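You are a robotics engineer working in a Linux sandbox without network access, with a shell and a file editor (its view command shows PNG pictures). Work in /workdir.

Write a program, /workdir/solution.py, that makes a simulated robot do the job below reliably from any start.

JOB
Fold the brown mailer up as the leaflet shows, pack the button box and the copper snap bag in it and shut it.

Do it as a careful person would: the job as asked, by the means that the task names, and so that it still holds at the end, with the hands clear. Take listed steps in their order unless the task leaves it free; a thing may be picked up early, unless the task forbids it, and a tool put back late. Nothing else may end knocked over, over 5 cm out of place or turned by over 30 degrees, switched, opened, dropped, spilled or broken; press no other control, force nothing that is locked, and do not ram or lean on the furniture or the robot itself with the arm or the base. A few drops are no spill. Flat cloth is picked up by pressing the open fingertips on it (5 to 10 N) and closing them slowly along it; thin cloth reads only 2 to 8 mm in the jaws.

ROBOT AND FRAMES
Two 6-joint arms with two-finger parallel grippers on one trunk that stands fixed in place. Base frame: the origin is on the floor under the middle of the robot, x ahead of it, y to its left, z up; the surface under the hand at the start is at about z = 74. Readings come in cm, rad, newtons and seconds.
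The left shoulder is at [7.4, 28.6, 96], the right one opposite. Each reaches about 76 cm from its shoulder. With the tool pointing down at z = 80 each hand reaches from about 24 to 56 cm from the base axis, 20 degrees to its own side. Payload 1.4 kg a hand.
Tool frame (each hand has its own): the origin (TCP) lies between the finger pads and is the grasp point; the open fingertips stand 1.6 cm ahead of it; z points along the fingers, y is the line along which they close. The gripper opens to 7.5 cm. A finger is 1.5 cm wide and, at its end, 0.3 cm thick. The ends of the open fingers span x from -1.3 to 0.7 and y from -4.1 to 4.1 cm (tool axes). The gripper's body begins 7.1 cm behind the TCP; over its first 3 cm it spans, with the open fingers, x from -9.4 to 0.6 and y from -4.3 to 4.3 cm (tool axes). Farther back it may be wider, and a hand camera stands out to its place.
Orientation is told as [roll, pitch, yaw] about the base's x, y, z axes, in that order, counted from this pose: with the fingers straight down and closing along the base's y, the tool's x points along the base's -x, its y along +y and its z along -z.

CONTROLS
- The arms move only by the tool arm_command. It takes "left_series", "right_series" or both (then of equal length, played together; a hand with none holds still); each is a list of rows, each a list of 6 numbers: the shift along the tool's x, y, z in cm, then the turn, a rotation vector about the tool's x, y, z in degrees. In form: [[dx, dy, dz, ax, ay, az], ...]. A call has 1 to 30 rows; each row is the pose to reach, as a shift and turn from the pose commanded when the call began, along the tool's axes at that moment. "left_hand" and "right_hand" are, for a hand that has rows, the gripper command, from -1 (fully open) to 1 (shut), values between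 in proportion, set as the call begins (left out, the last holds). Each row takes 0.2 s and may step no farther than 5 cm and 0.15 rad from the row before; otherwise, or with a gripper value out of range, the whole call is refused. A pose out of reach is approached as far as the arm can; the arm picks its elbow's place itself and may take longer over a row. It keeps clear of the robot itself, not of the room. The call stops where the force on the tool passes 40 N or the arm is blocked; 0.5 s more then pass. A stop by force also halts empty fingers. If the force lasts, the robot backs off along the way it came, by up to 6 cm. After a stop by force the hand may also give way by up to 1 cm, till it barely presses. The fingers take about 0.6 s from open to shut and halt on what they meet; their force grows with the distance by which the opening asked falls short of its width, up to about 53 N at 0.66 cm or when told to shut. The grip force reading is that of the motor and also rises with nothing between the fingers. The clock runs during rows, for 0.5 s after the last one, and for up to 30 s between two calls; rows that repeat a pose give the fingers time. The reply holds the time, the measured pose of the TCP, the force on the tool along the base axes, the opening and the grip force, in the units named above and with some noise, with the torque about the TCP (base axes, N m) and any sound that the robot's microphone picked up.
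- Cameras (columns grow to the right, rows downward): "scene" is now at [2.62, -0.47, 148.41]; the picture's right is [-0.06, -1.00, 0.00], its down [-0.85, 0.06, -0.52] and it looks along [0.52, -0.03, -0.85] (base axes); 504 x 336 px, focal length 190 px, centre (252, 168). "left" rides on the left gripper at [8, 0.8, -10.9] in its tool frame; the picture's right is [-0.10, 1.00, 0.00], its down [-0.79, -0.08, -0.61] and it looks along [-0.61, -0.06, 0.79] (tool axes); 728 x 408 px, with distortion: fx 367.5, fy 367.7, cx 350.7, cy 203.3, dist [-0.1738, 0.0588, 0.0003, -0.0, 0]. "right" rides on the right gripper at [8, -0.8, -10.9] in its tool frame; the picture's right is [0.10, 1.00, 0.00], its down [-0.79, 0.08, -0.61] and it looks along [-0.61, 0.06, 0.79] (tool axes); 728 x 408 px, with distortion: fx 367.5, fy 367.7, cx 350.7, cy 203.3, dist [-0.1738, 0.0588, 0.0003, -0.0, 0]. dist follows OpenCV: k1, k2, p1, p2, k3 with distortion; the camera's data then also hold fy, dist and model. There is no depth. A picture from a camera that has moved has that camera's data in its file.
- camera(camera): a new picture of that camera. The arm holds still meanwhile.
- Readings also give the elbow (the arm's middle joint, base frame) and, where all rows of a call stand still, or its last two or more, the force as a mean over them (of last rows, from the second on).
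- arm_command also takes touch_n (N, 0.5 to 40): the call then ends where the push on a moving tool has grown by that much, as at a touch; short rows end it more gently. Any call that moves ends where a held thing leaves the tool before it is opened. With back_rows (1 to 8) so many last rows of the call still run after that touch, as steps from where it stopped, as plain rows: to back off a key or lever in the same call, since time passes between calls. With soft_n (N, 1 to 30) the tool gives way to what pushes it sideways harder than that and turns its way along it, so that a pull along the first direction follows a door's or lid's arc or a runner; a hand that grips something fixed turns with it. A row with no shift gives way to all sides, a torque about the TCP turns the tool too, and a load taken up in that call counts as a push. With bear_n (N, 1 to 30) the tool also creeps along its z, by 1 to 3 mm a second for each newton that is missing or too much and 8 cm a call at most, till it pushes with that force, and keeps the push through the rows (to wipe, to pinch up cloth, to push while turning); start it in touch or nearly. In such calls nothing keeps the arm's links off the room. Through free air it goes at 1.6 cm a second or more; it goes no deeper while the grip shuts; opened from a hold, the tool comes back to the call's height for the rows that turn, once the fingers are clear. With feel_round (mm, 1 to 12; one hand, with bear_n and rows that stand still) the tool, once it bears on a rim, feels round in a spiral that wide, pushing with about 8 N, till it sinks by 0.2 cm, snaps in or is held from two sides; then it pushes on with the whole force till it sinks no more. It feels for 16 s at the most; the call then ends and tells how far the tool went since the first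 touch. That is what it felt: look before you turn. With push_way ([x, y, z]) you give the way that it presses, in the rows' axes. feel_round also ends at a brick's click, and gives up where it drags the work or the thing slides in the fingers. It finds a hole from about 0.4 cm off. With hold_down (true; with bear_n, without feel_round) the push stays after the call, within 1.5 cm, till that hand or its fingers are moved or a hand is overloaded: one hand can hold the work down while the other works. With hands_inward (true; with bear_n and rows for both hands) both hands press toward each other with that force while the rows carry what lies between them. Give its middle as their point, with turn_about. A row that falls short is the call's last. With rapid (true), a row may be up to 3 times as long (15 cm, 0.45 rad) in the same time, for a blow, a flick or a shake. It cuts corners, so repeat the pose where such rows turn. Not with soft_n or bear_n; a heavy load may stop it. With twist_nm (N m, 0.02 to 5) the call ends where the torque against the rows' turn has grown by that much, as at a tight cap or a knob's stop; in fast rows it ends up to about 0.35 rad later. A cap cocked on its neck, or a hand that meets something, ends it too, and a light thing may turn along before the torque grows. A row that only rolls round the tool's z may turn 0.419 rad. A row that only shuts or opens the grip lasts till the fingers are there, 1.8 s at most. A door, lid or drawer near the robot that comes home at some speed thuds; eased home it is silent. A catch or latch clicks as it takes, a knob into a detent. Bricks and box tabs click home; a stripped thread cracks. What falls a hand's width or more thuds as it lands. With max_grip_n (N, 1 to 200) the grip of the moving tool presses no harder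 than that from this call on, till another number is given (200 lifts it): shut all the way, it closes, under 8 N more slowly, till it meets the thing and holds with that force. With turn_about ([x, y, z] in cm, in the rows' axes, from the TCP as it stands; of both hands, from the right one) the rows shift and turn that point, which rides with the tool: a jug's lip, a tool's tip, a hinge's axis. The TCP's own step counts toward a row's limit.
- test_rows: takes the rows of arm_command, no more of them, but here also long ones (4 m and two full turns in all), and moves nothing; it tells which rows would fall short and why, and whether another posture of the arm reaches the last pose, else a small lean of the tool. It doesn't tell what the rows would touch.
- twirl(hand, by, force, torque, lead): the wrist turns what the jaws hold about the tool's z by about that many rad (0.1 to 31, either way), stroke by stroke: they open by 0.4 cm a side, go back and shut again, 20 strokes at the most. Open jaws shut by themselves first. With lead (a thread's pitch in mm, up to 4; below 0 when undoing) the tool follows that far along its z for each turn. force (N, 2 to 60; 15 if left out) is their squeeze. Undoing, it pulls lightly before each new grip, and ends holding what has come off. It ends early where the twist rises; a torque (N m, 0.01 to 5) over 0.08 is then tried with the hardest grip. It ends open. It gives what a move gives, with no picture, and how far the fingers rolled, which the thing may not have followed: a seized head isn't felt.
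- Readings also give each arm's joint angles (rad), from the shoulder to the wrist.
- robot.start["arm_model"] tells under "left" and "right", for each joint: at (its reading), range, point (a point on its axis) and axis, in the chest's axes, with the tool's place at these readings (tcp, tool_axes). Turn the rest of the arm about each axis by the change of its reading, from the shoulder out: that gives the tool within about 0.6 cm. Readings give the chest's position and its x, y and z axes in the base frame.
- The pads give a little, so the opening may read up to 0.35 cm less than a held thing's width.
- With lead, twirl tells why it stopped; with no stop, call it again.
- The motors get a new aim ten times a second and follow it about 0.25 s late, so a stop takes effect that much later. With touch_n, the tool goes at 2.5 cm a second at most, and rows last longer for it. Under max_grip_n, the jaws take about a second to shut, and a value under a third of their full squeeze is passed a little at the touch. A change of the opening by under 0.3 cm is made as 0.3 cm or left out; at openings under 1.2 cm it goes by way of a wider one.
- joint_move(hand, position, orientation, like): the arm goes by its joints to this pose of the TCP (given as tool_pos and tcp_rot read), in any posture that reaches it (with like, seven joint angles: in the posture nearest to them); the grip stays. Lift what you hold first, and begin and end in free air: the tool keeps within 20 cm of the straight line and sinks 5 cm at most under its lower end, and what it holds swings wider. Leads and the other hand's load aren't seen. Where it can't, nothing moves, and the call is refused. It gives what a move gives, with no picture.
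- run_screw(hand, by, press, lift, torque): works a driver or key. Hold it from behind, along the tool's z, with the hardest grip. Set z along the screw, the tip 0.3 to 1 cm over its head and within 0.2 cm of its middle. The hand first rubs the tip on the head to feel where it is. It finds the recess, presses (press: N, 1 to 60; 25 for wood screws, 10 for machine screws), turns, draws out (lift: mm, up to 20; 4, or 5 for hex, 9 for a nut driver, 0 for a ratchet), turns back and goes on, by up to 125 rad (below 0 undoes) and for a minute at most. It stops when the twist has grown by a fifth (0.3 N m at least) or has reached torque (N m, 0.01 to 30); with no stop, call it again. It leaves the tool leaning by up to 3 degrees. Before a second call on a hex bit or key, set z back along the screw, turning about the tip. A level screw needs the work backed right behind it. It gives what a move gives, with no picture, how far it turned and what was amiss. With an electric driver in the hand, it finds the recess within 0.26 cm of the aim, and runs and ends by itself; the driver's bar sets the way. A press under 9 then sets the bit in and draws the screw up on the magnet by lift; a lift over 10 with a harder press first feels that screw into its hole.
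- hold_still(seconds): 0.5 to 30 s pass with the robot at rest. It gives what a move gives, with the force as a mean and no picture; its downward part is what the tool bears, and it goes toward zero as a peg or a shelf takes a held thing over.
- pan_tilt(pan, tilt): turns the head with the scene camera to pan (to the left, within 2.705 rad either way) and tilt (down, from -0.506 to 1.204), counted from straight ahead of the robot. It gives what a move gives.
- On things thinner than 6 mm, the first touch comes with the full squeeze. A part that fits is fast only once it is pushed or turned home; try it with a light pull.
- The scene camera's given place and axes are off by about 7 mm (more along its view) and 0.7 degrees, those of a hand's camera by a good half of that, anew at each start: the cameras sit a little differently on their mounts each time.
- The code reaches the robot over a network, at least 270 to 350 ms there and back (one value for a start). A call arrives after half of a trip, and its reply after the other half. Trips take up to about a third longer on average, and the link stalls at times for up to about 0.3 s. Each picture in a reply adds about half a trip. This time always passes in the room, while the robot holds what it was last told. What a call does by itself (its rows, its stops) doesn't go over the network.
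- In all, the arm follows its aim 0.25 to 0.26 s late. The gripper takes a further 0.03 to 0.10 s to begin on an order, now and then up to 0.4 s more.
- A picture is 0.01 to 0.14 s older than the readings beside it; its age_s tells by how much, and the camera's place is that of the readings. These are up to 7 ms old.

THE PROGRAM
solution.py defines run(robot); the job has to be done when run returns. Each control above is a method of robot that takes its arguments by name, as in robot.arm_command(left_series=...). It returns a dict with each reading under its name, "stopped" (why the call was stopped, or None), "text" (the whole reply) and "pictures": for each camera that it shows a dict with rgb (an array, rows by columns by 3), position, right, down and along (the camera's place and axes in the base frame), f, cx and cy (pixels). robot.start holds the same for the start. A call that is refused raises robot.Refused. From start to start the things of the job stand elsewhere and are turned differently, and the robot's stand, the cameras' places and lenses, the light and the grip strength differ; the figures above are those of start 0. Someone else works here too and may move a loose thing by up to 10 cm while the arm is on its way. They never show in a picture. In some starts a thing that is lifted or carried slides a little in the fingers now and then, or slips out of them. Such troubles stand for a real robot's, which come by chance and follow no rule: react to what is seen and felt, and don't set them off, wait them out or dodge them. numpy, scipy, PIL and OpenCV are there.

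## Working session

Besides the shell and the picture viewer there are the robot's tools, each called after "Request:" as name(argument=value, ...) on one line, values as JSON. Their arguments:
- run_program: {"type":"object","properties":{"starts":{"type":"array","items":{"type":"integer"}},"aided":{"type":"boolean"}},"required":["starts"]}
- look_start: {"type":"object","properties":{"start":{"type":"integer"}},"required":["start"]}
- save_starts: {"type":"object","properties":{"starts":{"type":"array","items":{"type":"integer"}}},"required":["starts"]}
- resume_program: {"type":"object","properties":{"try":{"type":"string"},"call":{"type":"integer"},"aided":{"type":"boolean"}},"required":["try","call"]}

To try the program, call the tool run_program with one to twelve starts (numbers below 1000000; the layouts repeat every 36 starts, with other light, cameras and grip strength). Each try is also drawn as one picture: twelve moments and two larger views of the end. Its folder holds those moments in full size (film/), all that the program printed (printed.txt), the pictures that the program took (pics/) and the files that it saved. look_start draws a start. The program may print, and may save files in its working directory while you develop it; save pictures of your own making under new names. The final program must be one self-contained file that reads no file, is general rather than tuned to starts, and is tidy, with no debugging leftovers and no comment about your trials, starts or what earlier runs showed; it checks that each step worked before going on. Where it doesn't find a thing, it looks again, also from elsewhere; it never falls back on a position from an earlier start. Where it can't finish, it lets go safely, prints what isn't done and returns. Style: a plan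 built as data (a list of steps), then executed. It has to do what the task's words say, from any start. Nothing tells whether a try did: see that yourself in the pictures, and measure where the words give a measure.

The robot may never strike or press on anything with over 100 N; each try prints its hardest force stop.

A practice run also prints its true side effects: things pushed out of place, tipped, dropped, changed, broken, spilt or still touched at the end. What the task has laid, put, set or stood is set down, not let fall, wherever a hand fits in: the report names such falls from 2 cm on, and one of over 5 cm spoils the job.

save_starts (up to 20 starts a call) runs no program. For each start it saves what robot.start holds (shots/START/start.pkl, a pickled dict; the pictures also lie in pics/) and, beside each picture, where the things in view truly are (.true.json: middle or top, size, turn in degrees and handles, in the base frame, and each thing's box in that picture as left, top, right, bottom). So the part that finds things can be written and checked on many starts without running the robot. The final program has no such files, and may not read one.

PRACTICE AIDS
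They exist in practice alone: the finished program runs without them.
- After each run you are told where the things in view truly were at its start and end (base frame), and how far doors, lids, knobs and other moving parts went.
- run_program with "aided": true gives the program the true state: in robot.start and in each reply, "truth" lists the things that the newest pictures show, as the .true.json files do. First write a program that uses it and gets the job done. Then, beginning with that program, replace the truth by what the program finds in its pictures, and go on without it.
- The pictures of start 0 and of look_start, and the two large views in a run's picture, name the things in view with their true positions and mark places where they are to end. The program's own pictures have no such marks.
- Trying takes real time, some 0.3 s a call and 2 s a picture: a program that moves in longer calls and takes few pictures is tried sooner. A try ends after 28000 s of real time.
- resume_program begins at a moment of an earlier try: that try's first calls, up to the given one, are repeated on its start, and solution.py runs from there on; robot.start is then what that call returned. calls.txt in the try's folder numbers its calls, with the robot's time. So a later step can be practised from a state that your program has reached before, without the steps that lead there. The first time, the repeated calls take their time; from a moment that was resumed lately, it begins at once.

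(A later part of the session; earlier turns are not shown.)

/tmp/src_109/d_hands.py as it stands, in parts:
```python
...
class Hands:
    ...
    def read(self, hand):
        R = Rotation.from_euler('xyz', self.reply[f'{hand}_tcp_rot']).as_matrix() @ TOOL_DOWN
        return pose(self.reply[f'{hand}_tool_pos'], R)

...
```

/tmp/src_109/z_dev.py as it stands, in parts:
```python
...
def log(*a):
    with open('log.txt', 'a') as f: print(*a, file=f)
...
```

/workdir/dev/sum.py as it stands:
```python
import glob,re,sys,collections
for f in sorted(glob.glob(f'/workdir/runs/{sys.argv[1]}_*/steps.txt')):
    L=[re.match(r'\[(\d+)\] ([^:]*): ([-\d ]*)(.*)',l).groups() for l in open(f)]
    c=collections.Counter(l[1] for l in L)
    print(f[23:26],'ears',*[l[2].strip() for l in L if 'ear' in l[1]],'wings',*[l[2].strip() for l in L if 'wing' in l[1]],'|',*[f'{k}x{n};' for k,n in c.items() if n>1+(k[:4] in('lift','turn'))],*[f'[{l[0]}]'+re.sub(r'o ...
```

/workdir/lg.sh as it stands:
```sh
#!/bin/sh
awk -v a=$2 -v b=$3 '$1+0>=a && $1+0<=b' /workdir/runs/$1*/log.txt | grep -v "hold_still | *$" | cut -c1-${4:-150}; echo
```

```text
truly, at the end (base frame, cm): brown mailer middle [44.6, 3.1, 74.1], turned -93.0 degrees; brown mailer left front ear middle [42.0, 11.7, 77.1], turned to 89.4 degrees (shut 90.0, open 0.0); brown mailer left wall top middle [45.0, 11.6, 80.3], turned to 88.7 degrees (shut 90.0, open 0.0); brown mailer left outer wall middle [45.0, 11.9, 77.2], turned to 89.5 degrees (shut 90.0, open 0.0); brown mailer left inner wall middle [45.0, 11.2, 77.3], turned to 90.6 degrees (shut 90.0, open 0.0); brown mailer left lid wing middle [45.1, 10.4, 77.8], turned to 100.0 degrees (shut 90.0, open 0.0); brown mailer right wall top middle [44.2, -5.4, 80.3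], turned to 88.5 degrees (shut 90.0, open 0.0); brown mailer front wall middle [39.4, 3.3, 77.2], turned to 89.2 degrees (shut 90.0, open 0.0); brown mailer tuck flap middle [39.7, 3.3, 77.1], turned to 88.1 degrees (shut 90.0, open 0.0); brown mailer right outer wall middle [44.2, -5.8, 77.2], turned to 89.5 degrees (shut 90.0, open 0.0); brown mailer right inner wall middle [44.2, -5.0, 77.3], turned to 90.8 degrees (shut 90.0, open 0.0); brown mailer right lid wing middle [44.4, -4.3, 77.8], turned to 98.3 degrees (shut 90.0, open 0.0); brown mailer lid middle [44.6, 3.1, 80.0], turned to 91.5 degrees (shut 90.0, open 0.0); brown mailer back wall middle [49.7, 2.9, 77.2], turned to 91.2 degrees (shut 90.0, open 0.0); teal thread cone middle [36.5, -44.2, 79.6], turned 120.0 degrees; knurled mast rod middle [26.5, -46.0, 81.0], turned -90.0 degrees
truly, parts that move: brown mailer right inner wall turns from 90 (shut) to 0 (open) degrees: -0 at the start, -0 to 119.1 on the way, 90.8 at the end; brown mailer right front ear turns from 90 (shut) to 0 (open) degrees: -0 at the start, -44.8 to 145.7 on the way, 89.4 at the end; brown mailer right wall top turns from 90 (shut) to 0 (open) degrees: -0 at the start, -0 to 99.3 on the way, 88.5 at the end; brown mailer right outer wall turns from 90 (shut) to 0 (open) degrees: -0 at the start, -0 to 90.4 on the way, 89.5 at the end; brown mailer left lid wing turns from 90 (shut) to 0 (open) degrees: 0 at the start, -1.2 to 170.8 on the way, 100 at the end; brown mailer tuck flap turns from 90 (shut) to 0 (open) degrees: -0 at the start, -0 to 115.7 on the way, 88.1 at the end; brown mailer lid turns from 90 (shut) to 0 (open) degrees: -0 at the start, -14.4 to 91.5 on the way, 91.5 at the end; brown mailer left back ear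 turns from 90 (shut) to 0 (open) degrees: 0 at the start, -28.2 to 145.1 on the way, 89.4 at the end
[25] edge 21 far 63 mid 5 M 40.7,11.5,137.5 G 0.3,-0.0,-0.5
The mailer is folded, packed and shut.
last: [449] press lid home: 92 88 off 0.1,-0.2,0.8 {'tu': -10}  t=1041

start 272: the program ran to its end; ended at 943 s after 407 calls; force stops 0; side effects: none; picture: runs/110_start272/film.png
truly, at the start (base frame, cm): brown mailer middle [39.8, 10.8, 74.1], turned -115.0 degrees; button box middle [56.3, -13.6, 74.9], turned 53.0 degrees; brown mailer inside top [40.2, 10.7, 74.3], turned -115.0 degrees; copper snap bag middle [55.4, 37.4, 74.9], turned -118.0 degrees; knurled mast rod middle [36.5, -46.0, 81.0], turned -90.0 degrees; plain mast rod middle [36.5, -51.5, 81.0], turned -90.0 degrees; teal thread cone middle [46.5, -44.2, 79.6], turned 120.0 degrees; peg block middle [36.5, -51.0, 75.2], turned -90.0 degrees; black thumb nut middle [36.5, -56.5, 76.1], turned -90.0 degrees; orange thread cone middle [46.5, -53.5, 79.6], turned -20.0 degrees; purple thread cone middle [56.0, -44.2, 79.6], turned 50.0 degrees; yellow thread cone middle [56.0, -53.5, 79.6], turned -90.0 degrees; brown mailer right inner wall middle [31.9, -6.0, 74.1], turned to -0.0 degrees (shut 90.0, open 0.0); brown mailer left front ear middle [37.2, 24.0, 74.1], turned to -0.0 degrees (shut 90.0, open 0.0); brown mailer left inner wall middle [47.8, 27.6, 74.1], turned to -0.0 degrees (shut 90.0, open 0.0); bar rest middle [39.5, -78.0, 74.6], turned -90.0 degrees
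truly, at the end (base frame, cm): brown mailer middle [43.6, 2.7, 74.1], turned -95.0 degrees; brown mailer left front ear middle [41.4, 11.4, 77.1], turned to 89.4 degrees (shut 90.0, open 0.0); brown mailer left wall top middle [44.3, 11.2, 80.2], turned to 91.2 degrees (shut 90.0, open 0.0); brown mailer left outer wall middle [44.3, 11.5, 77.2], turned to 89.5 degrees (shut 90.0, open 0.0); brown mailer left lid wing middle [44.3, 10.1, 77.8], turned to 96.1 degrees (shut 90.0, open 0.0); brown mailer left inner wall middle [44.3, 10.8, 77.3], turned to 88.1 degrees (shut 90.0, open 0.0); brown mailer right wall top middle [42.8, -5.8, 80.2], turned to 92.3 degrees (shut 90.0, open 0.0); brown mailer front wall middle [38.4, 3.2, 77.2], turned to 89.2 degrees (shut 90.0, open 0.0); brown mailer right outer wall middle [42.8, -6.1, 77.2], turned to 89.6 degrees (shut 90.0, open 0.0); brown mailer tuck flap middle [38.7, 3.1, 77.1], turned to 88.1 degrees (shut 90.0, open 0.0); brown mailer right inner wall middle [42.9, -5.4, 77.3], turned to 87.0 degrees (shut 90.0, open 0.0); brown mailer right lid wing middle [43.1, -4.6, 77.8], turned to 99.2 degrees (shut 90.0, open 0.0); brown mailer lid middle [43.6, 2.7, 80.0], turned to 91.5 degrees (shut 90.0, open 0.0); brown mailer back wall middle [48.6, 2.3, 77.2], turned to 91.2 degrees (shut 90.0, open 0.0); knurled mast rod middle [36.5, -46.0, 81.0], turned -90.0 degrees; teal thread cone middle [46.5, -44.2, 79.6], turned 120.0 degrees
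truly, parts that move: brown mailer right inner wall turns from 90 (shut) to 0 (open) degrees: -0 at the start, -0 to 114.5 on the way, 87 at the end; brown mailer left front ear turns from 90 (shut) to 0 (open) degrees: -0 at the start, -29.1 to 144.1 on the way, 89.4 at the end; brown mailer left inner wall turns from 90 (shut) to 0 (open) degrees: -0 at the start, -0 to 119.3 on the way, 88.1 at the end; brown mailer right wall top turns from 90 (shut) to 0 (open) degrees: -0 at the start, -0 to 99.5 on the way, 92.3 at the end; brown mailer right outer wall turns from 90 (shut) to 0 (open) degrees: -0 at the start, -0 to 90.4 on the way, 89.6 at the end; brown mailer left wall top turns from 90 (shut) to 0 (open) degrees: -0 at the start, -0 to 99.6 on the way, 91.2 at the end; brown mailer left outer wall turns from 90 (shut) to 0 (open) degrees: -0 at the start, -0.1 to 90.4 on the way, 89.5 at the end; brown mailer right back ear turns from 90 (shut) to 0 (open) degrees: 0 at the start, -23.9 to 145.7 on the way, 89.4 at the end
[25] edge 29 far 70 mid 5 M 39.8,11.0,-115.1 G -0.0,0.2,-0.1
The mailer is folded, packed and shut.
last: [407] press lid home: 92 88 off -0.0,-0.1,0.6   t=943

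start 278: the program ran to its end; ended at 1002 s after 426 calls; force stops 0; side effects: none; picture: runs/110_start278/film.png
truly, at the start (base frame, cm): brown mailer middle [45.5, -2.4, 74.1], turned 14.0 degrees; button box middle [41.9, -46.4, 74.9], turned 153.0 degrees; brown mailer inside top [45.4, -2.0, 74.3], turned 14.0 degrees; copper snap bag middle [44.7, 31.2, 74.9], turned 83.0 degrees; knurled mast rod middle [31.5, -61.0, 81.0], turned -90.0 degrees; plain mast rod middle [31.5, -66.5, 81.0], turned -90.0 degrees; teal thread cone middle [41.5, -59.2, 79.6], turned 120.0 degrees; peg block middle [31.5, -66.0, 75.2], turned -90.0 degrees; orange thread cone middle [41.5, -68.5, 79.6], turned -20.0 degrees; brown mailer left lid wing middle [32.0, 11.0, 74.1], turned to 0.0 degrees (shut 90.0, open 0.0); black thumb nut middle [31.5, -71.5, 76.1], turned -90.0 degrees; purple thread cone middle [51.0, -59.2, 79.6], turned 50.0 degrees; brown mailer left back ear middle [33.1, 2.8, 74.1], turned to 0.0 degrees (shut 90.0, open 0.0); brown mailer left wall top middle [30.7, -6.1, 74.1], turned to -0.0 degrees (shut 90.0, open 0.0); brown mailer left inner wall middle [27.5, -6.8, 74.1], turned to -0.0 degrees (shut 90.0, open 0.0); brown mailer left outer wall middle [33.9, -5.3, 74.1], turned to -0.0 degrees (shut 90.0, open 0.0)
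truly, at the end (base frame, cm): brown mailer middle [45.2, -0.9, 74.1], turned -92.0 degrees; brown mailer right wall top middle [44.9, -9.4, 80.2], turned to 92.4 degrees (shut 90.0, open 0.0); brown mailer right front ear middle [42.0, -9.3, 77.1], turned to 89.4 degrees (shut 90.0, open 0.0); brown mailer left front ear middle [42.6, 7.7, 77.1], turned to 89.4 degrees (shut 90.0, open 0.0); brown mailer left wall top middle [45.5, 7.6, 80.3], turned to 90.2 degrees (shut 90.0, open 0.0); brown mailer right outer wall middle [44.9, -9.7, 77.2], turned to 89.6 degrees (shut 90.0, open 0.0); brown mailer right inner wall middle [44.9, -9.0, 77.3], turned to 86.9 degrees (shut 90.0, open 0.0); brown mailer right lid wing middle [45.1, -8.3, 77.8], turned to 97.5 degrees (shut 90.0, open 0.0); brown mailer left outer wall middle [45.5, 8.0, 77.2], turned to 89.5 degrees (shut 90.0, open 0.0); brown mailer left inner wall middle [45.5, 7.2, 77.3], turned to 89.1 degrees (shut 90.0, open 0.0); brown mailer left lid wing middle [45.6, 6.6, 77.8], turned to 95.4 degrees (shut 90.0, open 0.0); brown mailer front wall middle [40.0, -0.7, 77.2], turned to 89.2 degrees (shut 90.0, open 0.0); brown mailer tuck flap middle [40.3, -0.7, 77.1], turned to 88.1 degrees (shut 90.0, open 0.0); brown mailer lid middle [45.2, -0.9, 80.0], turned to 91.5 degrees (shut 90.0, open 0.0); brown mailer back wall middle [50.3, -1.1, 77.2], turned to 91.2 degrees (shut 90.0, open 0.0); knurled mast rod middle [31.5, -61.0, 81.0], turned -90.0 degrees
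truly, parts that move: brown mailer left lid wing turns from 90 (shut) to 0 (open) degrees: 0 at the start, -0.4 to 163 on the way, 95.4 at the end; brown mailer left back ear turns from 90 (shut) to 0 (open) degrees: 0 at the start, -23.9 to 145.4 on the way, 89.4 at the end; brown mailer left wall top turns from 90 (shut) to 0 (open) degrees: -0 at the start, -0.1 to 99.7 on the way, 90.2 at the end; brown mailer left inner wall turns from 90 (shut) to 0 (open) degrees: -0 at the start, -0 to 119.4 on the way, 89.1 at the end; brown mailer left outer wall turns from 90 (shut) to 0 (open) degrees: -0 at the start, -0 to 90.4 on the way, 89.5 at the end; brown mailer tuck flap turns from 90 (shut) to 0 (open) degrees: -0 at the start, -0 to 115.7 on the way, 88.1 at the end; brown mailer left front ear turns from 90 (shut) to 0 (open) degrees: -0 at the start, -27.8 to 145 on the way, 89.4 at the end; brown mailer lid turns from 90 (shut) to 0 (open) degrees: -0 at the start, -9.9 to 91.5 on the way, 91.5 at the end
[25] edge 23 far 69 mid 0 M 44.5,-2.6,13.7 G -1.0,-0.2,-0.3
The mailer is folded, packed and shut.
last: [426] press lid home: 92 88 off -0.1,0.0,0.2 {'tu': -12}  t=1002

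start 279: the program ran to its end; ended at 1063 s after 447 calls; force stops 0; side effects: none; picture: runs/110_start279/film.png
truly, at the start (base frame, cm): brown mailer middle [43.6, 0.2, 74.1], turned 132.0 degrees; button box middle [60.3, -28.8, 74.9], turned 49.0 degrees; brown mailer inside top [43.3, -0.1, 74.3], turned 132.0 degrees; copper snap bag middle [45.3, 28.3, 74.9], turned -166.0 degrees; knurled mast rod middle [36.5, -51.0, 81.0], turned -90.0 degrees; plain mast rod middle [36.5, -56.5, 81.0], turned -90.0 degrees; peg block middle [36.5, -56.0, 75.2], turned -90.0 degrees; teal thread cone middle [46.5, -49.2, 79.6], turned 120.0 degrees; black thumb nut middle [36.5, -61.5, 76.1], turned -90.0 degrees; brown mailer right inner wall middle [31.1, 13.9, 74.1], turned to -0.0 degrees (shut 90.0, open 0.0); brown mailer right wall top middle [33.3, 11.5, 74.1], turned to -0.0 degrees (shut 90.0, open 0.0); brown mailer right back ear middle [30.4, 2.7, 74.1], turned to 0.0 degrees (shut 90.0, open 0.0); orange thread cone middle [46.5, -58.5, 79.6], turned -20.0 degrees; brown mailer right outer wall middle [35.6, 9.0, 74.1], turned to -0.0 degrees (shut 90.0, open 0.0); brown mailer right lid wing middle [24.8, -3.4, 74.1], turned to 0.0 degrees (shut 90.0, open 0.0); brown mailer right front ear middle [42.3, 13.5, 74.1], turned to -0.0 degrees (shut 90.0, open 0.0)
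truly, at the end (base frame, cm): brown mailer middle [43.7, -0.7, 74.1], turned -93.0 degrees; brown mailer right wall top middle [43.3, -9.2, 80.3], turned to 84.5 degrees (shut 90.0, open 0.0); brown mailer right front ear middle [40.4, -9.0, 77.1], turned to 89.4 degrees (shut 90.0, open 0.0); brown mailer right outer wall middle [43.3, -9.5, 77.2], turned to 89.6 degrees (shut 90.0, open 0.0); brown mailer left wall top middle [44.2, 7.8, 80.3], turned to 85.4 degrees (shut 90.0, open 0.0); brown mailer left front ear middle [41.2, 8.0, 77.1], turned to 89.4 degrees (shut 90.0, open 0.0); brown mailer right inner wall middle [43.3, -8.8, 77.3], turned to 94.8 degrees (shut 90.0, open 0.0); brown mailer right lid wing middle [43.5, -8.1, 77.8], turned to 96.3 degrees (shut 90.0, open 0.0); brown mailer left outer wall middle [44.2, 8.2, 77.2], turned to 89.6 degrees (shut 90.0, open 0.0); brown mailer left inner wall middle [44.1, 7.4, 77.3], turned to 93.9 degrees (shut 90.0, open 0.0); brown mailer left lid wing middle [44.2, 6.7, 77.8], turned to 98.9 degrees (shut 90.0, open 0.0); brown mailer front wall middle [38.6, -0.4, 77.2], turned to 89.2 degrees (shut 90.0, open 0.0); brown mailer tuck flap middle [38.9, -0.4, 77.1], turned to 88.1 degrees (shut 90.0, open 0.0); brown mailer lid middle [43.8, -0.7, 80.0], turned to 91.5 degrees (shut 90.0, open 0.0); brown mailer back wall middle [48.8, -0.9, 77.2], turned to 91.2 degrees (shut 90.0, open 0.0); knurled mast rod middle [36.5, -51.0, 81.0], turned -90.0 degrees
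truly, parts that move: brown mailer right inner wall turns from 90 (shut) to 0 (open) degrees: -0 at the start, -0 to 119.2 on the way, 94.8 at the end; brown mailer right wall top turns from 90 (shut) to 0 (open) degrees: -0 at the start, -0 to 99.5 on the way, 84.5 at the end; brown mailer right back ear turns from 90 (shut) to 0 (open) degrees: 0 at the start, -23.9 to 151.3 on the way, 89.4 at the end; brown mailer right outer wall turns from 90 (shut) to 0 (open) degrees: -0 at the start, -0.1 to 90.4 on the way, 89.6 at the end; brown mailer right lid wing turns from 90 (shut) to 0 (open) degrees: 0 at the start, 0 to 164 on the way, 96.3 at the end; brown mailer right front ear turns from 90 (shut) to 0 (open) degrees: -0 at the start, -28.1 to 146 on the way, 89.4 at the end; brown mailer tuck flap turns from 90 (shut) to 0 (open) degrees: -0 at the start, -0 to 115.8 on the way, 88.1 at the end; brown mailer left lid wing turns from 90 (shut) to 0 (open) degrees: 0 at the start, -0.2 to 168.6 on the way, 98.9 at the end
[25] edge 28 far 71 mid 0 M 42.8,0.0,131.9 G -0.8,-0.2,-0.1
The mailer is folded, packed and shut.
last: [447] press lid home: 92 88 off -0.0,0.1,0.7 {'tu': -15, 'Lto': 4, 'Lin': -4, 'Rto': 5, 'Rin': -5}  t=1063

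start 280: the program ran to its end; ended at 987 s after 417 calls; force stops 0; side effects: none; picture: runs/110_start280/film.png
truly, at the start (base frame, cm): brown mailer middle [44.7, -17.5, 74.1], turned -40.0 degrees; button box middle [46.7, -45.9, 74.9], turned -160.0 degrees; brown mailer inside top [45.0, -17.2, 74.3], turned -40.0 degrees; copper snap bag middle [49.4, 28.1, 74.9], turned 15.0 degrees; brown mailer left front ear middle [31.3, -16.8, 74.1], turned to -0.0 degrees (shut 90.0, open 0.0); brown mailer front wall middle [39.5, -23.8, 74.1], turned to 0.0 degrees (shut 90.0, open 0.0); brown mailer left outer wall middle [35.6, -9.9, 74.1], turned to -0.0 degrees (shut 90.0, open 0.0); brown mailer left wall top middle [33.0, -7.7, 74.1], turned to -0.0 degrees (shut 90.0, open 0.0); brown mailer left inner wall middle [30.5, -5.6, 74.1], turned to -0.0 degrees (shut 90.0, open 0.0); brown mailer right front ear middle [47.8, -30.6, 74.1], turned to -0.0 degrees (shut 90.0, open 0.0); brown mailer left back ear middle [41.6, -4.4, 74.1], turned to 0.0 degrees (shut 90.0, open 0.0); brown mailer back wall middle [50.0, -11.2, 74.1], turned to -0.0 degrees (shut 90.0, open 0.0); brown mailer right outer wall middle [53.9, -25.1, 74.1], turned to -0.0 degrees (shut 90.0, open 0.0); brown mailer right wall top middle [56.5, -27.3, 74.1], turned to -0.0 degrees (shut 90.0, open 0.0); brown mailer right back ear middle [58.2, -18.2, 74.1], turned to 0.0 degrees (shut 90.0, open 0.0); brown mailer right inner wall middle [59.0, -29.4, 74.1], turned to -0.0 degrees (shut 90.0, open 0.0)
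truly, at the end (base frame, cm): brown mailer middle [45.5, -0.8, 74.1], turned -92.0 degrees; brown mailer right front ear middle [42.3, -9.2, 77.1], turned to 89.4 degrees (shut 90.0, open 0.0); brown mailer right wall top middle [45.2, -9.3, 80.3], turned to 89.1 degrees (shut 90.0, open 0.0); brown mailer left front ear middle [42.9, 7.8, 77.1], turned to 89.4 degrees (shut 90.0, open 0.0); brown mailer left wall top middle [45.8, 7.7, 80.2], turned to 93.5 degrees (shut 90.0, open 0.0); brown mailer right outer wall middle [45.2, -9.6, 77.2], turned to 89.5 degrees (shut 90.0, open 0.0); brown mailer right inner wall middle [45.2, -8.9, 77.3], turned to 90.2 degrees (shut 90.0, open 0.0); brown mailer right lid wing middle [45.4, -8.3, 77.8], turned to 93.7 degrees (shut 90.0, open 0.0); brown mailer left outer wall middle [45.8, 8.1, 77.2], turned to 89.6 degrees (shut 90.0, open 0.0); brown mailer left inner wall middle [45.8, 7.4, 77.2], turned to 85.8 degrees (shut 90.0, open 0.0); brown mailer left lid wing middle [45.9, 6.6, 77.8], turned to 97.6 degrees (shut 90.0, open 0.0); brown mailer front wall middle [40.3, -0.6, 77.2], turned to 89.2 degrees (shut 90.0, open 0.0); brown mailer tuck flap middle [40.6, -0.6, 77.1], turned to 88.1 degrees (shut 90.0, open 0.0); brown mailer lid middle [45.6, -0.8, 80.0], turned to 91.5 degrees (shut 90.0, open 0.0); brown mailer back wall middle [50.6, -1.0, 77.2], turned to 91.2 degrees (shut 90.0, open 0.0); teal thread cone middle [46.5, -59.2, 79.6], turned 120.0 degrees
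truly, parts that move: brown mailer left front ear turns from 90 (shut) to 0 (open) degrees: -0 at the start, -29.3 to 144.7 on the way, 89.4 at the end; brown mailer front wall turns from 90 (shut) to 0 (open) degrees: 0 at the start, 0 to 149 on the way, 89.2 at the end; brown mailer left outer wall turns from 90 (shut) to 0 (open) degrees: -0 at the start, -0 to 90.4 on the way, 89.6 at the end; brown mailer left wall top turns from 90 (shut) to 0 (open) degrees: -0 at the start, -0.1 to 99.7 on the way, 93.5 at the end; brown mailer left inner wall turns from 90 (shut) to 0 (open) degrees: -0 at the start, -0 to 109.7 on the way, 85.8 at the end; brown mailer right front ear turns from 90 (shut) to 0 (open) degrees: -0 at the start, -29.3 to 145.8 on the way, 89.4 at the end; brown mailer left back ear turns from 90 (shut) to 0 (open) degrees: 0 at the start, -23.9 to 152.5 on the way, 89.4 at the end; brown mailer back wall turns from 90 (shut) to 0 (open) degrees: -0 at the start, -0 to 146.4 on the way, 91.2 at the end
[25] edge 29 far 75 mid 0 M 44.9,-17.4,-39.9 G 0.2,0.1,0.1
The mailer is folded, packed and shut.
last: [417] press lid home: 92 88 off -0.0,0.1,-0.3 {'tu': -15, 'Lto': -4}  t=987

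start 284: the program ran to its end; ended at 1009 s after 425 calls; force stops 0; side effects: none; picture: runs/110_start284/film.png
truly, at the start (base frame, cm): brown mailer middle [44.7, 4.7, 74.1], turned -149.0 degrees; button box middle [45.6, -29.9, 74.9], turned 25.0 degrees; brown mailer inside top [44.9, 4.3, 74.3], turned -149.0 degrees; copper snap bag middle [53.2, 33.9, 74.9], turned 96.0 degrees; brown mailer right inner wall middle [28.8, -4.9, 74.1], turned to -0.0 degrees (shut 90.0, open 0.0); brown mailer right wall top middle [31.6, -3.2, 74.1], turned to -0.0 degrees (shut 90.0, open 0.0); brown mailer right outer wall middle [34.5, -1.4, 74.1], turned to -0.0 degrees (shut 90.0, open 0.0); brown mailer right back ear middle [39.7, -7.7, 74.1], turned to 0.0 degrees (shut 90.0, open 0.0); brown mailer right front ear middle [31.4, 6.1, 74.1], turned to -0.0 degrees (shut 90.0, open 0.0); brown mailer right lid wing middle [44.6, -14.4, 74.1], turned to 0.0 degrees (shut 90.0, open 0.0); brown mailer back wall middle [49.0, -2.4, 74.1], turned to -0.0 degrees (shut 90.0, open 0.0); brown mailer front wall middle [40.5, 11.7, 74.1], turned to 0.0 degrees (shut 90.0, open 0.0); brown mailer lid middle [53.1, -9.2, 74.1], turned to -0.0 degrees (shut 90.0, open 0.0); brown mailer tuck flap middle [57.0, -15.8, 74.1], turned to -0.0 degrees (shut 90.0, open 0.0); brown mailer left back ear middle [58.1, 3.3, 74.1], turned to 0.0 degrees (shut 90.0, open 0.0); brown mailer left outer wall middle [55.0, 10.8, 74.1], turned to -0.0 degrees (shut 90.0, open 0.0)
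truly, at the end (base frame, cm): brown mailer middle [44.0, -0.7, 74.1], turned -90.0 degrees; brown mailer right wall top middle [44.0, -9.2, 80.3], turned to 89.9 degrees (shut 90.0, open 0.0); brown mailer right front ear middle [41.1, -9.2, 77.1], turned to 89.4 degrees (shut 90.0, open 0.0); brown mailer left wall top middle [44.1, 7.8, 80.2], turned to 93.2 degrees (shut 90.0, open 0.0); brown mailer left front ear middle [41.1, 7.8, 77.1], turned to 89.4 degrees (shut 90.0, open 0.0); brown mailer right outer wall middle [44.0, -9.6, 77.2], turned to 89.5 degrees (shut 90.0, open 0.0); brown mailer right inner wall middle [44.0, -8.9, 77.3], turned to 89.4 degrees (shut 90.0, open 0.0); brown mailer right lid wing middle [44.1, -8.2, 77.8], turned to 96.5 degrees (shut 90.0, open 0.0); brown mailer left outer wall middle [44.1, 8.1, 77.2], turned to 89.6 degrees (shut 90.0, open 0.0); brown mailer left inner wall middle [44.1, 7.4, 77.2], turned to 86.2 degrees (shut 90.0, open 0.0); brown mailer left lid wing middle [44.2, 6.6, 77.8], turned to 99.4 degrees (shut 90.0, open 0.0); brown mailer front wall middle [38.8, -0.7, 77.2], turned to 89.2 degrees (shut 90.0, open 0.0); brown mailer tuck flap middle [39.1, -0.7, 77.1], turned to 88.1 degrees (shut 90.0, open 0.0); brown mailer lid middle [44.1, -0.7, 80.0], turned to 91.5 degrees (shut 90.0, open 0.0); brown mailer back wall middle [49.1, -0.7, 77.2], turned to 91.2 degrees (shut 90.0, open 0.0); knurled mast rod middle [36.5, -51.0, 81.0], turned -90.0 degrees
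truly, parts that move: brown mailer right inner wall turns from 90 (shut) to 0 (open) degrees: -0 at the start, -0 to 119.6 on the way, 89.4 at the end; brown mailer right wall top turns from 90 (shut) to 0 (open) degrees: -0 at the start, -0.1 to 98.3 on the way, 89.9 at the end; brown mailer right outer wall turns from 90 (shut) to 0 (open) degrees: -0 at the start, -0 to 90.4 on the way, 89.5 at the end; brown mailer right back ear turns from 90 (shut) to 0 (open) degrees: 0 at the start, -23.9 to 148.8 on the way, 89.4 at the end; brown mailer right front ear turns from 90 (shut) to 0 (open) degrees: -0 at the start, -28.5 to 144.4 on the way, 89.4 at the end; brown mailer right lid wing turns from 90 (shut) to 0 (open) degrees: 0 at the start, 0 to 164.8 on the way, 96.5 at the end; brown mailer back wall turns from 90 (shut) to 0 (open) degrees: -0 at the start, -0.1 to 146.4 on the way, 91.2 at the end; brown mailer front wall turns from 90 (shut) to 0 (open) degrees: 0 at the start, 0 to 148.8 on the way, 89.2 at the end
[25] edge 28 far 69 mid 0 M 44.0,4.6,-149.2 G -0.7,-0.1,-0.2
The mailer is folded, packed and shut.
last: [425] press lid home: 92 88 off 0.0,-0.0,0.0 {'tu': -13}  t=1009

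start 285: the program ran to its end; ended at 1019 s after 426 calls; force stops 0; side effects: none; picture: runs/110_start285/film.png
truly, at the start (base frame, cm): brown mailer middle [31.8, 10.5, 74.1], turned -69.0 degrees; button box middle [43.2, -35.2, 74.9], turned 154.0 degrees; brown mailer inside top [32.2, 10.7, 74.3], turned -69.0 degrees; copper snap bag middle [48.6, 35.2, 74.9], turned -108.0 degrees; teal thread cone middle [36.5, -49.2, 79.6], turned 120.0 degrees; knurled mast rod middle [26.5, -51.0, 81.0], turned -90.0 degrees; purple thread cone middle [46.0, -49.2, 79.6], turned 50.0 degrees; orange thread cone middle [36.5, -58.5, 79.6], turned -20.0 degrees; plain mast rod middle [26.5, -56.5, 81.0], turned -90.0 degrees; yellow thread cone middle [46.0, -58.5, 79.6], turned -90.0 degrees; peg block middle [26.5, -56.0, 75.2], turned -90.0 degrees; brown mailer left inner wall middle [25.1, 27.8, 74.1], turned to -0.0 degrees (shut 90.0, open 0.0); brown mailer left wall top middle [26.3, 24.8, 74.1], turned to -0.0 degrees (shut 90.0, open 0.0); brown mailer left outer wall middle [27.5, 21.6, 74.1], turned to -0.0 degrees (shut 90.0, open 0.0); brown mailer left back ear middle [35.5, 23.5, 74.1], turned to 0.0 degrees (shut 90.0, open 0.0); brown mailer left lid wing middle [43.4, 25.7, 74.1], turned to 0.0 degrees (shut 90.0, open 0.0)
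truly, at the end (base frame, cm): brown mailer middle [42.5, -0.8, 74.1], turned -93.0 degrees; brown mailer right wall top middle [42.1, -9.3, 80.3], turned to 88.9 degrees (shut 90.0, open 0.0); brown mailer right front ear middle [39.2, -9.2, 77.1], turned to 89.4 degrees (shut 90.0, open 0.0); brown mailer left wall top middle [42.9, 7.7, 80.3], turned to 89.6 degrees (shut 90.0, open 0.0); brown mailer left front ear middle [40.0, 7.8, 77.1], turned to 89.4 degrees (shut 90.0, open 0.0); brown mailer right outer wall middle [42.1, -9.6, 77.2], turned to 89.5 degrees (shut 90.0, open 0.0); brown mailer right inner wall middle [42.1, -8.9, 77.3], turned to 90.4 degrees (shut 90.0, open 0.0); brown mailer right lid wing middle [42.3, -8.2, 77.8], turned to 98.4 degrees (shut 90.0, open 0.0); brown mailer left outer wall middle [42.9, 8.1, 77.2], turned to 89.5 degrees (shut 90.0, open 0.0); brown mailer left inner wall middle [42.9, 7.3, 77.3], turned to 89.8 degrees (shut 90.0, open 0.0); brown mailer left lid wing middle [43.0, 6.6, 77.8], turned to 97.9 degrees (shut 90.0, open 0.0); brown mailer front wall middle [37.3, -0.6, 77.2], turned to 89.2 degrees (shut 90.0, open 0.0); brown mailer tuck flap middle [37.6, -0.6, 77.1], turned to 88.1 degrees (shut 90.0, open 0.0); brown mailer lid middle [42.5, -0.8, 80.0], turned to 91.5 degrees (shut 90.0, open 0.0); brown mailer back wall middle [47.6, -1.0, 77.2], turned to 91.2 degrees (shut 90.0, open 0.0); teal thread cone middle [36.5, -49.2, 79.6], turned 120.0 degrees
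truly, parts that move: brown mailer left inner wall turns from 90 (shut) to 0 (open) degrees: -0 at the start, -0 to 119.5 on the way, 89.8 at the end; brown mailer left wall top turns from 90 (shut) to 0 (open) degrees: -0 at the start, -0 to 99.7 on the way, 89.6 at the end; brown mailer left outer wall turns from 90 (shut) to 0 (open) degrees: -0 at the start, -0 to 90.4 on the way, 89.5 at the end; brown mailer left back ear turns from 90 (shut) to 0 (open) degrees: 0 at the start, -27.8 to 142 on the way, 89.4 at the end; brown mailer left lid wing turns from 90 (shut) to 0 (open) degrees: 0 at the start, -1.2 to 167.1 on the way, 97.9 at the end; brown mailer right front ear turns from 90 (shut) to 0 (open) degrees: -0 at the start, -43 to 145.7 on the way, 89.4 at the end; brown mailer right inner wall turns from 90 (shut) to 0 (open) degrees: -0 at the start, -0 to 119.5 on the way, 90.4 at the end; brown mailer right wall top turns from 90 (shut) to 0 (open) degrees: -0 at the start, -0 to 99.1 on the way, 88.9 at the end
[25] edge 20 far 66 mid 0 M 31.6,10.9,-68.7 G -0.2,0.4,0.3
The mailer is folded, packed and shut.
last: [426] press lid home: 92 88 off -0.0,-0.1,0.2 {'tu': -11}  t=1019
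```

```bash
cd /workdir; python3 dev/sum.py 110 | cut -c1-260; tail -n +17 runs/110_start247/steps.txt | sed "s/'[LR]\(to\|in\)': -\?[0-9]*,\? \?//g" | cut -c1-150; n=$(grep -m1 'fold left wing' runs/110_start247/steps.txt | sed 's/\[\([0-9]*\).*/\1/'); ./lg.sh 110_start247 $n $((n+45)) 170
```

```text
247 ears 85 80 85 87 wings 92 93 | lay blank sidewaysx2; turn box to face robotx8; shut lidx6;
256 ears 84 83 85 85 wings 99 96 |
263 ears 85 87 86 85 wings 99 100 |
264 ears 84 84 86 87 wings 98 93 | lay blank sidewaysx2;
270 ears 85 85 85 83 wings 97 95 | move button box out ofx2; [35]the button box is not in the jaws
271 ears 84 84 85 87 wings 98 100 | fold right wall upx2;
272 ears 84 86 85 85 wings 99 96 |
278 ears 84 85 85 85 wings 98 96 | lift front wallx3;
279 ears 84 87 85 86 wings 96 99 | lift front wallx3;
280 ears 84 88 85 86 wings 94 99 |
284 ears 84 85 84 86 wings 97 100 |
285 ears 85 82 85 88 wings 99 98 |
[299] roll left wall in: 90 86 94 off -0.1,0.0,0.0 {} 
[310] lay button box ready:   
[329] pack button box:  off 0.0,0.0,0.0 {} 
[348] pack copper snap bag:  off -0.0,0.1,0.1 {} 
[366] fold right wing: 92 off -0.1,-0.1,0.1 {} 
[392] fold tuck flap: 65 off -0.1,0.0,-0.1 {'tu': -5, } 
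[410] fold left wing: 93 off -0.1,-0.1,0.3 {} 
[425] shut lid: 45 78 off -0.0,-0.2,0.5 {} 
[439] shut lid: 54 58 off 0.1,-0.0,0.0 {'Rwi': 5} 
[452] turn box to face robot:  off 0.0,-0.2,0.5 {'Lwi': 5, 'Rwi': 6} 
[466] shut lid: 54 56 off -0.0,-0.1,0.0 {'Lwi': 5, 'Rwi': 8} 
[480] shut lid: 54 59 off -0.0,-0.2,0.2 {'Lwi': 4, 'Rwi': 8} 
[494] shut lid: 54 55 off -0.0,-0.2,0.7 {'Lwi': 4, 'Rwi': 8} 
[508] shut lid: 54 59 off 0.1,-0.0,0.3 {'Rwi': 7} 
[521] turn box to face robot:  off 0.0,0.0,0.3 {'Rwi': 8} 
[534] turn box to face robot:  off 0.0,-0.1,0.6 {'Lwi': 5, 'Rwi': 8} 
[547] turn box to face robot:  off -0.1,-0.1,0.4 {'Lwi': 5, 'Rwi': 10} 
[560] turn box to face robot:  off 0.1,-0.2,-0.4 {'Lwi': 5, 'Rwi': 9} 
[573] turn box to face robot:  off 0.1,-0.3,-0.9 {'Lwi': 4, 'Rwi': 12} 
411 948 r29 1.8,4.6,22.1 e-0.2,-0.1,-0.4 g4.6 F7 |  
412 950 r3 2.0,4.1,18.6 e-0.0,-0.0,0.1 g4.6 F7 | li=1 tu=69 
413 952 r6 2.0,3.6,14.4 e-0.0,0.5,-0.3 g4.6 F8 | li=7 tu=122 
414 953 r2 2.1,2.0,13.4 e0.1,-0.5,-0.9 g3.9 F5 | ba=91 tu=125 M=41.7,-0.2,-91.0 box=42.0,-2.7,75.2,179.0 bag=42.2,4.1,75.1,-81.0 
415 957 r13 1.5,-1.1,8.5 e-0.5,1.5,1.3 g3.9 F5 | li=53 tu=138 M=41.6,-0.1,-91.0 box=42.0,-2.6,75.2,179.0 bag=42.1,4.2,75.1,-81.0 
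416 960 r10 1.4,-1.2,8.5 e-0.6,2.7,2.2 g4.1 F18 | ba=90 li=69 tu=131 M=41.4,-0.1,-92.0 box=41.9,-2.6,75.7,178.0 bag=42.1,4.4,75.6,-81.0 
417 969 hold_still | li=76 M=41.5,-0.0,-92.0 box=42.2,-2.5,76.1,178.0 bag=42.2,4.4,76.1,-81.0 
418 971 r4 2.2,-4.0,11.2 e0.2,-0.1,-0.9 g3.8 F1 | ba=91 li=50 tu=93 M=40.3,-0.5,-91.0 box=40.7,-3.0,75.2,-180.0 bag=40.7,4.0,75.1,-81.0 stopped in row 4 (right hand): the
419 972 r1 2.2,-4.1,11.9 e0.2,-0.2,-0.2 g3.8 F1 | li=48 tu=84 
420 977 l19 -18.5,-10.2,13.8 e-0.0,-0.2,-0.2 g0.0 F3 r19 18.3,-9.7,13.7 e0.1,-0.1,-0.3 g3.8 F2 | li=45 tu=78 
421 978 l2 -18.5,-10.2,13.8 e-0.0,-0.2,-0.2 g0.0 F4 r2 18.3,-9.8,13.5 e0.1,-0.2,-0.4 g0.0 F2 |  
426 990 r19 1.9,-2.8,15.3 e-0.1,-0.2,-0.3 g4.6 F2 |  
427 991 r3 2.1,-3.0,11.4 e0.1,0.0,-0.1 g4.6 F3 | li=50 box=40.8,-3.0,75.2,-180.0 
428 994 r10 2.6,3.9,13.5 e0.6,0.8,-1.2 g4.6 F9 | li=45 M=40.4,-0.6,-90.0 box=40.9,-3.0,75.2,-180.0 bag=40.8,3.9,75.1,-81.0 
429 995 r2 2.8,1.7,12.7 e0.8,-0.9,-1.7 g3.9 F4 |  
430 999 r13 1.2,-1.2,8.6 e-0.8,1.4,1.4 g3.9 F7 | fr=91 li=86 tu=52 M=40.6,-0.2,-90.0 box=41.2,-2.7,75.2,-180.0 bag=41.0,4.3,75.1,-81.0 
431 1002 r10 1.9,-3.5,7.4 e-0.1,0.3,1.1 g3.9 F18 | li=87 tu=42 M=39.1,-0.9,-94.0 box=39.5,-3.4,75.2,177.0 bag=39.8,3.7,75.1,-81.0 
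432 1010 hold_still | tu=33 
433 1012 r4 2.0,-4.0,12.2 e0.0,-0.1,0.1 g3.9 F2 | li=55 tu=58 M=38.7,-1.1,-93.0 box=39.2,-3.6,75.2,177.0 bag=39.4,3.5,75.1,-81.0 
434 1017 l19 -18.8,-8.2,13.9 e0.1,-0.1,-0.1 g0.0 F3 r19 18.0,-7.8,13.9 e0.0,0.1,-0.0 g3.9 F4 | li=54 
435 1018 l2 -18.8,-8.2,13.9 e0.1,-0.1,-0.1 g0.0 F1 r2 17.9,-7.8,14.0 e0.0,0.1,0.0 g0.0 F2 |  
440 1031 l19 -38.6,-13.3,21.8 e0.1,-0.2,0.3 g0.0 F2 r19 4.1,-5.5,9.6 e0.1,-0.3,-0.0 g3.0 F4 | li=71 Lto=85 M=39.2,-1.2,-92.0 box=39.8,-3.6,75.2,179.0 bag=39.7,3.5,75.1,-8
441 1032 r4 4.4,-5.6,6.8 e0.4,-0.4,3.2 g3.0 F19 | li=86 tu=47 M=39.6,-1.2,-90.0 box=40.2,-3.6,75.2,-180.0 bag=40.0,3.5,75.1,-81.0 
442 1034 r3 4.3,-4.0,6.8 e0.3,1.2,3.2 g0.0 F16 | tu=45 bag=40.0,3.5,75.2,-81.0 
443 1038 r16 4.3,-2.9,6.8 e1.5,-2.7,3.0 g0.0 F15 | tu=43 M=40.6,-0.8,-86.0 box=41.3,-3.2,75.2,-175.0 bag=40.6,4.0,75.1,-81.0 
444 1039 r1 5.4,-8.0,6.8 e1.4,-2.8,3.2 g0.0 F17 |  
445 1040 r2 5.3,-7.3,6.9 e1.3,-2.1,3.3 g3.0 F15 | li=87 tu=42 M=42.8,-0.7,-86.0 box=43.2,-3.1,75.2,-175.0 bag=42.5,4.2,75.1,-81.0 
446 1042 r3 4.2,-5.1,10.6 e0.2,0.1,-0.0 g3.0 F4 | li=64 tu=56 M=44.0,-0.4,-84.0 box=44.5,-2.8,75.2,-173.0 bag=43.5,4.5,75.1,-81.0 
447 1047 l20 -18.1,-11.6,13.9 e0.3,-0.3,-0.1 g0.0 F2 r20 18.2,-11.2,14.0 e-0.1,0.1,0.0 g3.0 F4 | li=54 
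448 1048 l2 -18.1,-11.6,13.9 e0.3,-0.3,-0.1 g0.0 F1 r2 18.3,-11.4,14.0 e-0.1,-0.0,-0.0 g0.0 F3 |  
453 1057 r18 2.0,-3.9,14.5 e-0.0,-0.1,-0.1 g4.6 F7 |  
454 1058 r3 2.0,-4.3,10.7 e-0.0,-0.0,0.1 g4.6 F3 | li=59 tu=58 
455 1061 r11 2.6,3.9,13.5 e0.6,0.8,-1.2 g4.6 F8 | li=54 tu=61 box=44.6,-2.8,75.2,-173.0 
```

```bash
cd /workdir; cat > dev/z10.py <<'E'
import glob,re,sys
rows=[]
for f in sorted(glob.glob('/workdir/runs/099_*/log.txt')+glob.glob('/workdir/runs/1[01]*/log.txt')):
    L=open(f).read().split('\n'); st={}; 
    try: k=L.index('# shut the lid')
    except ValueError: continue
    for i,l in enumerate(L[:k+7]):
        for a,b in re.findall(r'(\w+)=(-?\d+)(?: |$)',l): st[a]=int(b)
        if i==k: w=(st.get('Lwi'),st.get('Rwi'),st.get('Lto'),st.get('Rto'))
        if i==k+4: t0=st.get('li'),st.get('tu')
        if i==k+5: r=(st.get('li'),st.get('tu'),*l.split()[2:5])
        if i==k+6: e=(st.get('li'),st.get('tu'),l.split()[4])
    if None not in w: rows.append((max(w[:2]),f.split('/')[3].replace('_start',':'),w,t0,r,e))
rows.sort()
for r in rows[:26]+rows[26::6]: print(*[' '.join(map(str,x)) if isinstance(x,tuple) else x for x in r[1:]],sep=' | ')
print(len(rows))
E
python3 dev/z10.py
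```

```text
110:247 | 93 92 86 84 | 7 125 | 53 138 r13 1.5,-1.1,8.5 e-0.5,1.5,1.3 | 69 131 e-0.6,2.7,2.2
109:247 | 94 93 84 84 | 9 122 | 69 122 r13 1.8,-2.0,7.6 e-0.2,0.5,0.5 | 75 101 e-0.2,0.9,1.9
100:107 | 95 95 93 84 | 9 119 | 64 127 r13 1.6,-1.8,8.0 e-0.4,0.8,0.9 | 87 93 e-0.4,0.5,0.6
109:239 | 95 94 92 90 | 8 114 | 69 113 r13 1.8,-2.2,7.8 e-0.2,0.4,0.7 | 72 103 e-0.2,1.1,2.2
109:240 | 89 95 85 82 | 9 119 | 70 118 r13 1.8,-2.3,7.6 e-0.2,0.3,0.4 | 72 103 e-0.2,0.9,2.1
099:52 | 96 96 94 92 | 10 116 | 68 116 r13 1.7,-2.2,7.5 e-0.3,0.4,0.4 | 68 104 e-0.3,1.1,2.3
099:74 | 94 96 90 91 | 9 119 | 66 121 r13 1.5,-1.9,7.9 e-0.5,0.7,0.8 | 91 88 e-0.2,0.3,0.1
100:106 | 94 96 89 90 | 8 118 | 61 124 r13 1.5,-1.8,8.3 e-0.5,0.8,1.1 | 86 94 e-0.3,0.6,0.7
102:162 | 96 95 92 89 | 9 117 | 67 122 r13 1.7,-2.1,7.9 e-0.3,0.4,0.7 | 72 103 e-0.4,0.9,2.3
104:191 | 93 96 91 92 | 9 114 | 67 115 r13 1.7,-2.1,7.8 e-0.3,0.5,0.7 | 66 105 e-0.4,1.3,2.4
104:198 | 96 96 84 93 | 8 120 | 63 128 r13 1.7,-1.8,8.0 e-0.3,0.7,0.9 | 86 93 e-0.3,0.4,0.7
104:199 | 92 96 88 89 | 10 118 | 65 125 r13 1.7,-2.0,8.0 e-0.3,0.6,0.8 | 87 93 e-0.3,0.6,0.7
107:216 | 96 95 92 84 | 9 126 | 62 129 r13 1.7,-1.7,7.9 e-0.3,0.9,0.8 | 84 104 e-0.3,1.0,0.8
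107:226 | 92 96 91 90 | 9 118 | 62 123 r13 1.5,-1.7,8.4 e-0.5,0.9,1.2 | 87 93 e-0.5,0.5,0.6
108:235 | 96 96 90 90 | 9 123 | 60 127 r13 1.7,-1.7,8.6 e-0.3,0.9,1.4 | 87 93 e-0.2,0.6,0.7
109:241 | 93 96 90 88 | 9 115 | 52 133 r13 1.5,-1.3,8.8 e-0.5,1.3,1.6 | 79 108 e-0.5,0.9,1.0
099:58 | 97 97 89 85 | 9 120 | 63 128 r13 1.8,-1.9,8.0 e-0.2,0.7,0.8 | 87 93 e-0.4,0.5,0.6
099:73 | 97 96 94 89 | 9 118 | 66 120 r13 1.7,-2.1,7.9 e-0.3,0.5,0.8 | 74 102 e-0.2,0.8,2.0
099:76 | 97 96 85 81 | 10 119 | 67 123 r13 1.7,-2.1,7.7 e-0.3,0.5,0.6 | 91 88 e-0.1,0.3,-0.0
100:82 | 97 92 91 89 | 10 122 | 60 127 r13 1.6,-1.8,8.4 e-0.4,0.8,1.2 | 86 93 e-0.5,0.5,0.7
102:159 | 97 91 82 84 | 10 116 | 63 124 r13 1.8,-2.0,8.1 e-0.2,0.6,1.0 | 78 100 e-0.4,0.7,1.6
102:161 | 97 94 91 89 | 9 119 | 65 125 r13 1.7,-1.9,8.0 e-0.3,0.7,0.9 | 87 93 e-0.4,0.6,0.7
102:167 | 94 97 93 89 | 8 114 | 10 115 r1 2.0,2.2,13.9 e0.0,-0.4,-0.5 | 70 114 e-0.2,0.3,0.4
102:177 | 95 97 87 84 | 9 122 | 63 126 r13 1.7,-1.8,8.1 e-0.3,0.8,0.9 | 86 93 e-0.3,0.4,0.7
104:184 | 96 97 84 84 | 9 119 | 66 122 r13 1.8,-2.2,7.8 e-0.2,0.4,0.7 | 78 100 e-0.2,0.6,1.6
107:222 | 97 92 90 89 | 11 114 | 71 112 r13 1.8,-2.3,7.5 e-0.2,0.3,0.4 | 91 88 e0.1,-0.1,-0.1
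108:225 | 93 97 85 84 | 10 118 | 69 122 r13 1.8,-2.0,7.7 e-0.2,0.6,0.5 | 74 102 e-0.3,1.0,2.0
104:210 | 98 98 90 89 | 11 114 | 71 109 r13 1.6,-2.3,7.7 e-0.4,0.3,0.6 | 91 88 e0.2,0.1,0.1
108:227 | 91 98 91 90 | 10 114 | 71 108 r13 1.8,-2.5,7.5 e-0.2,0.1,0.4 | 91 88 e0.1,-0.1,-0.1
109:249 | 95 98 90 89 | 9 115 | 71 108 r13 1.8,-2.3,7.6 e-0.2,0.2,0.4 | 92 88 e0.2,0.3,0.0
100:80 | 99 96 92 89 | 10 115 | 72 110 r13 1.5,-2.3,7.5 e-0.5,0.3,0.4 | 90 90 e-0.1,0.6,0.2
102:171 | 98 99 90 90 | 12 114 | 71 108 r13 1.7,-2.3,7.7 e-0.3,0.3,0.5 | 91 88 e0.1,-0.1,0.0
108:230 | 99 97 92 90 | 10 115 | 71 107 r13 1.6,-2.3,7.7 e-0.4,0.2,0.6 | 91 88 e0.0,0.1,-0.0
110:279 | 99 96 85 84 | 10 116 | 72 110 r13 1.6,-2.6,7.5 e-0.4,0.0,0.4 | 91 88 e-0.0,0.1,0.0
109:243 | 100 94 87 88 | 13 116 | 72 110 r13 1.6,-2.4,7.7 e-0.4,0.2,0.6 | 91 88 e-0.4,0.4,0.3
100:83 | 101 98 92 89 | 10 114 | 71 108 r13 1.7,-2.4,7.5 e-0.3,0.2,0.4 | 72 103 e-0.2,1.2,1.9
86
```

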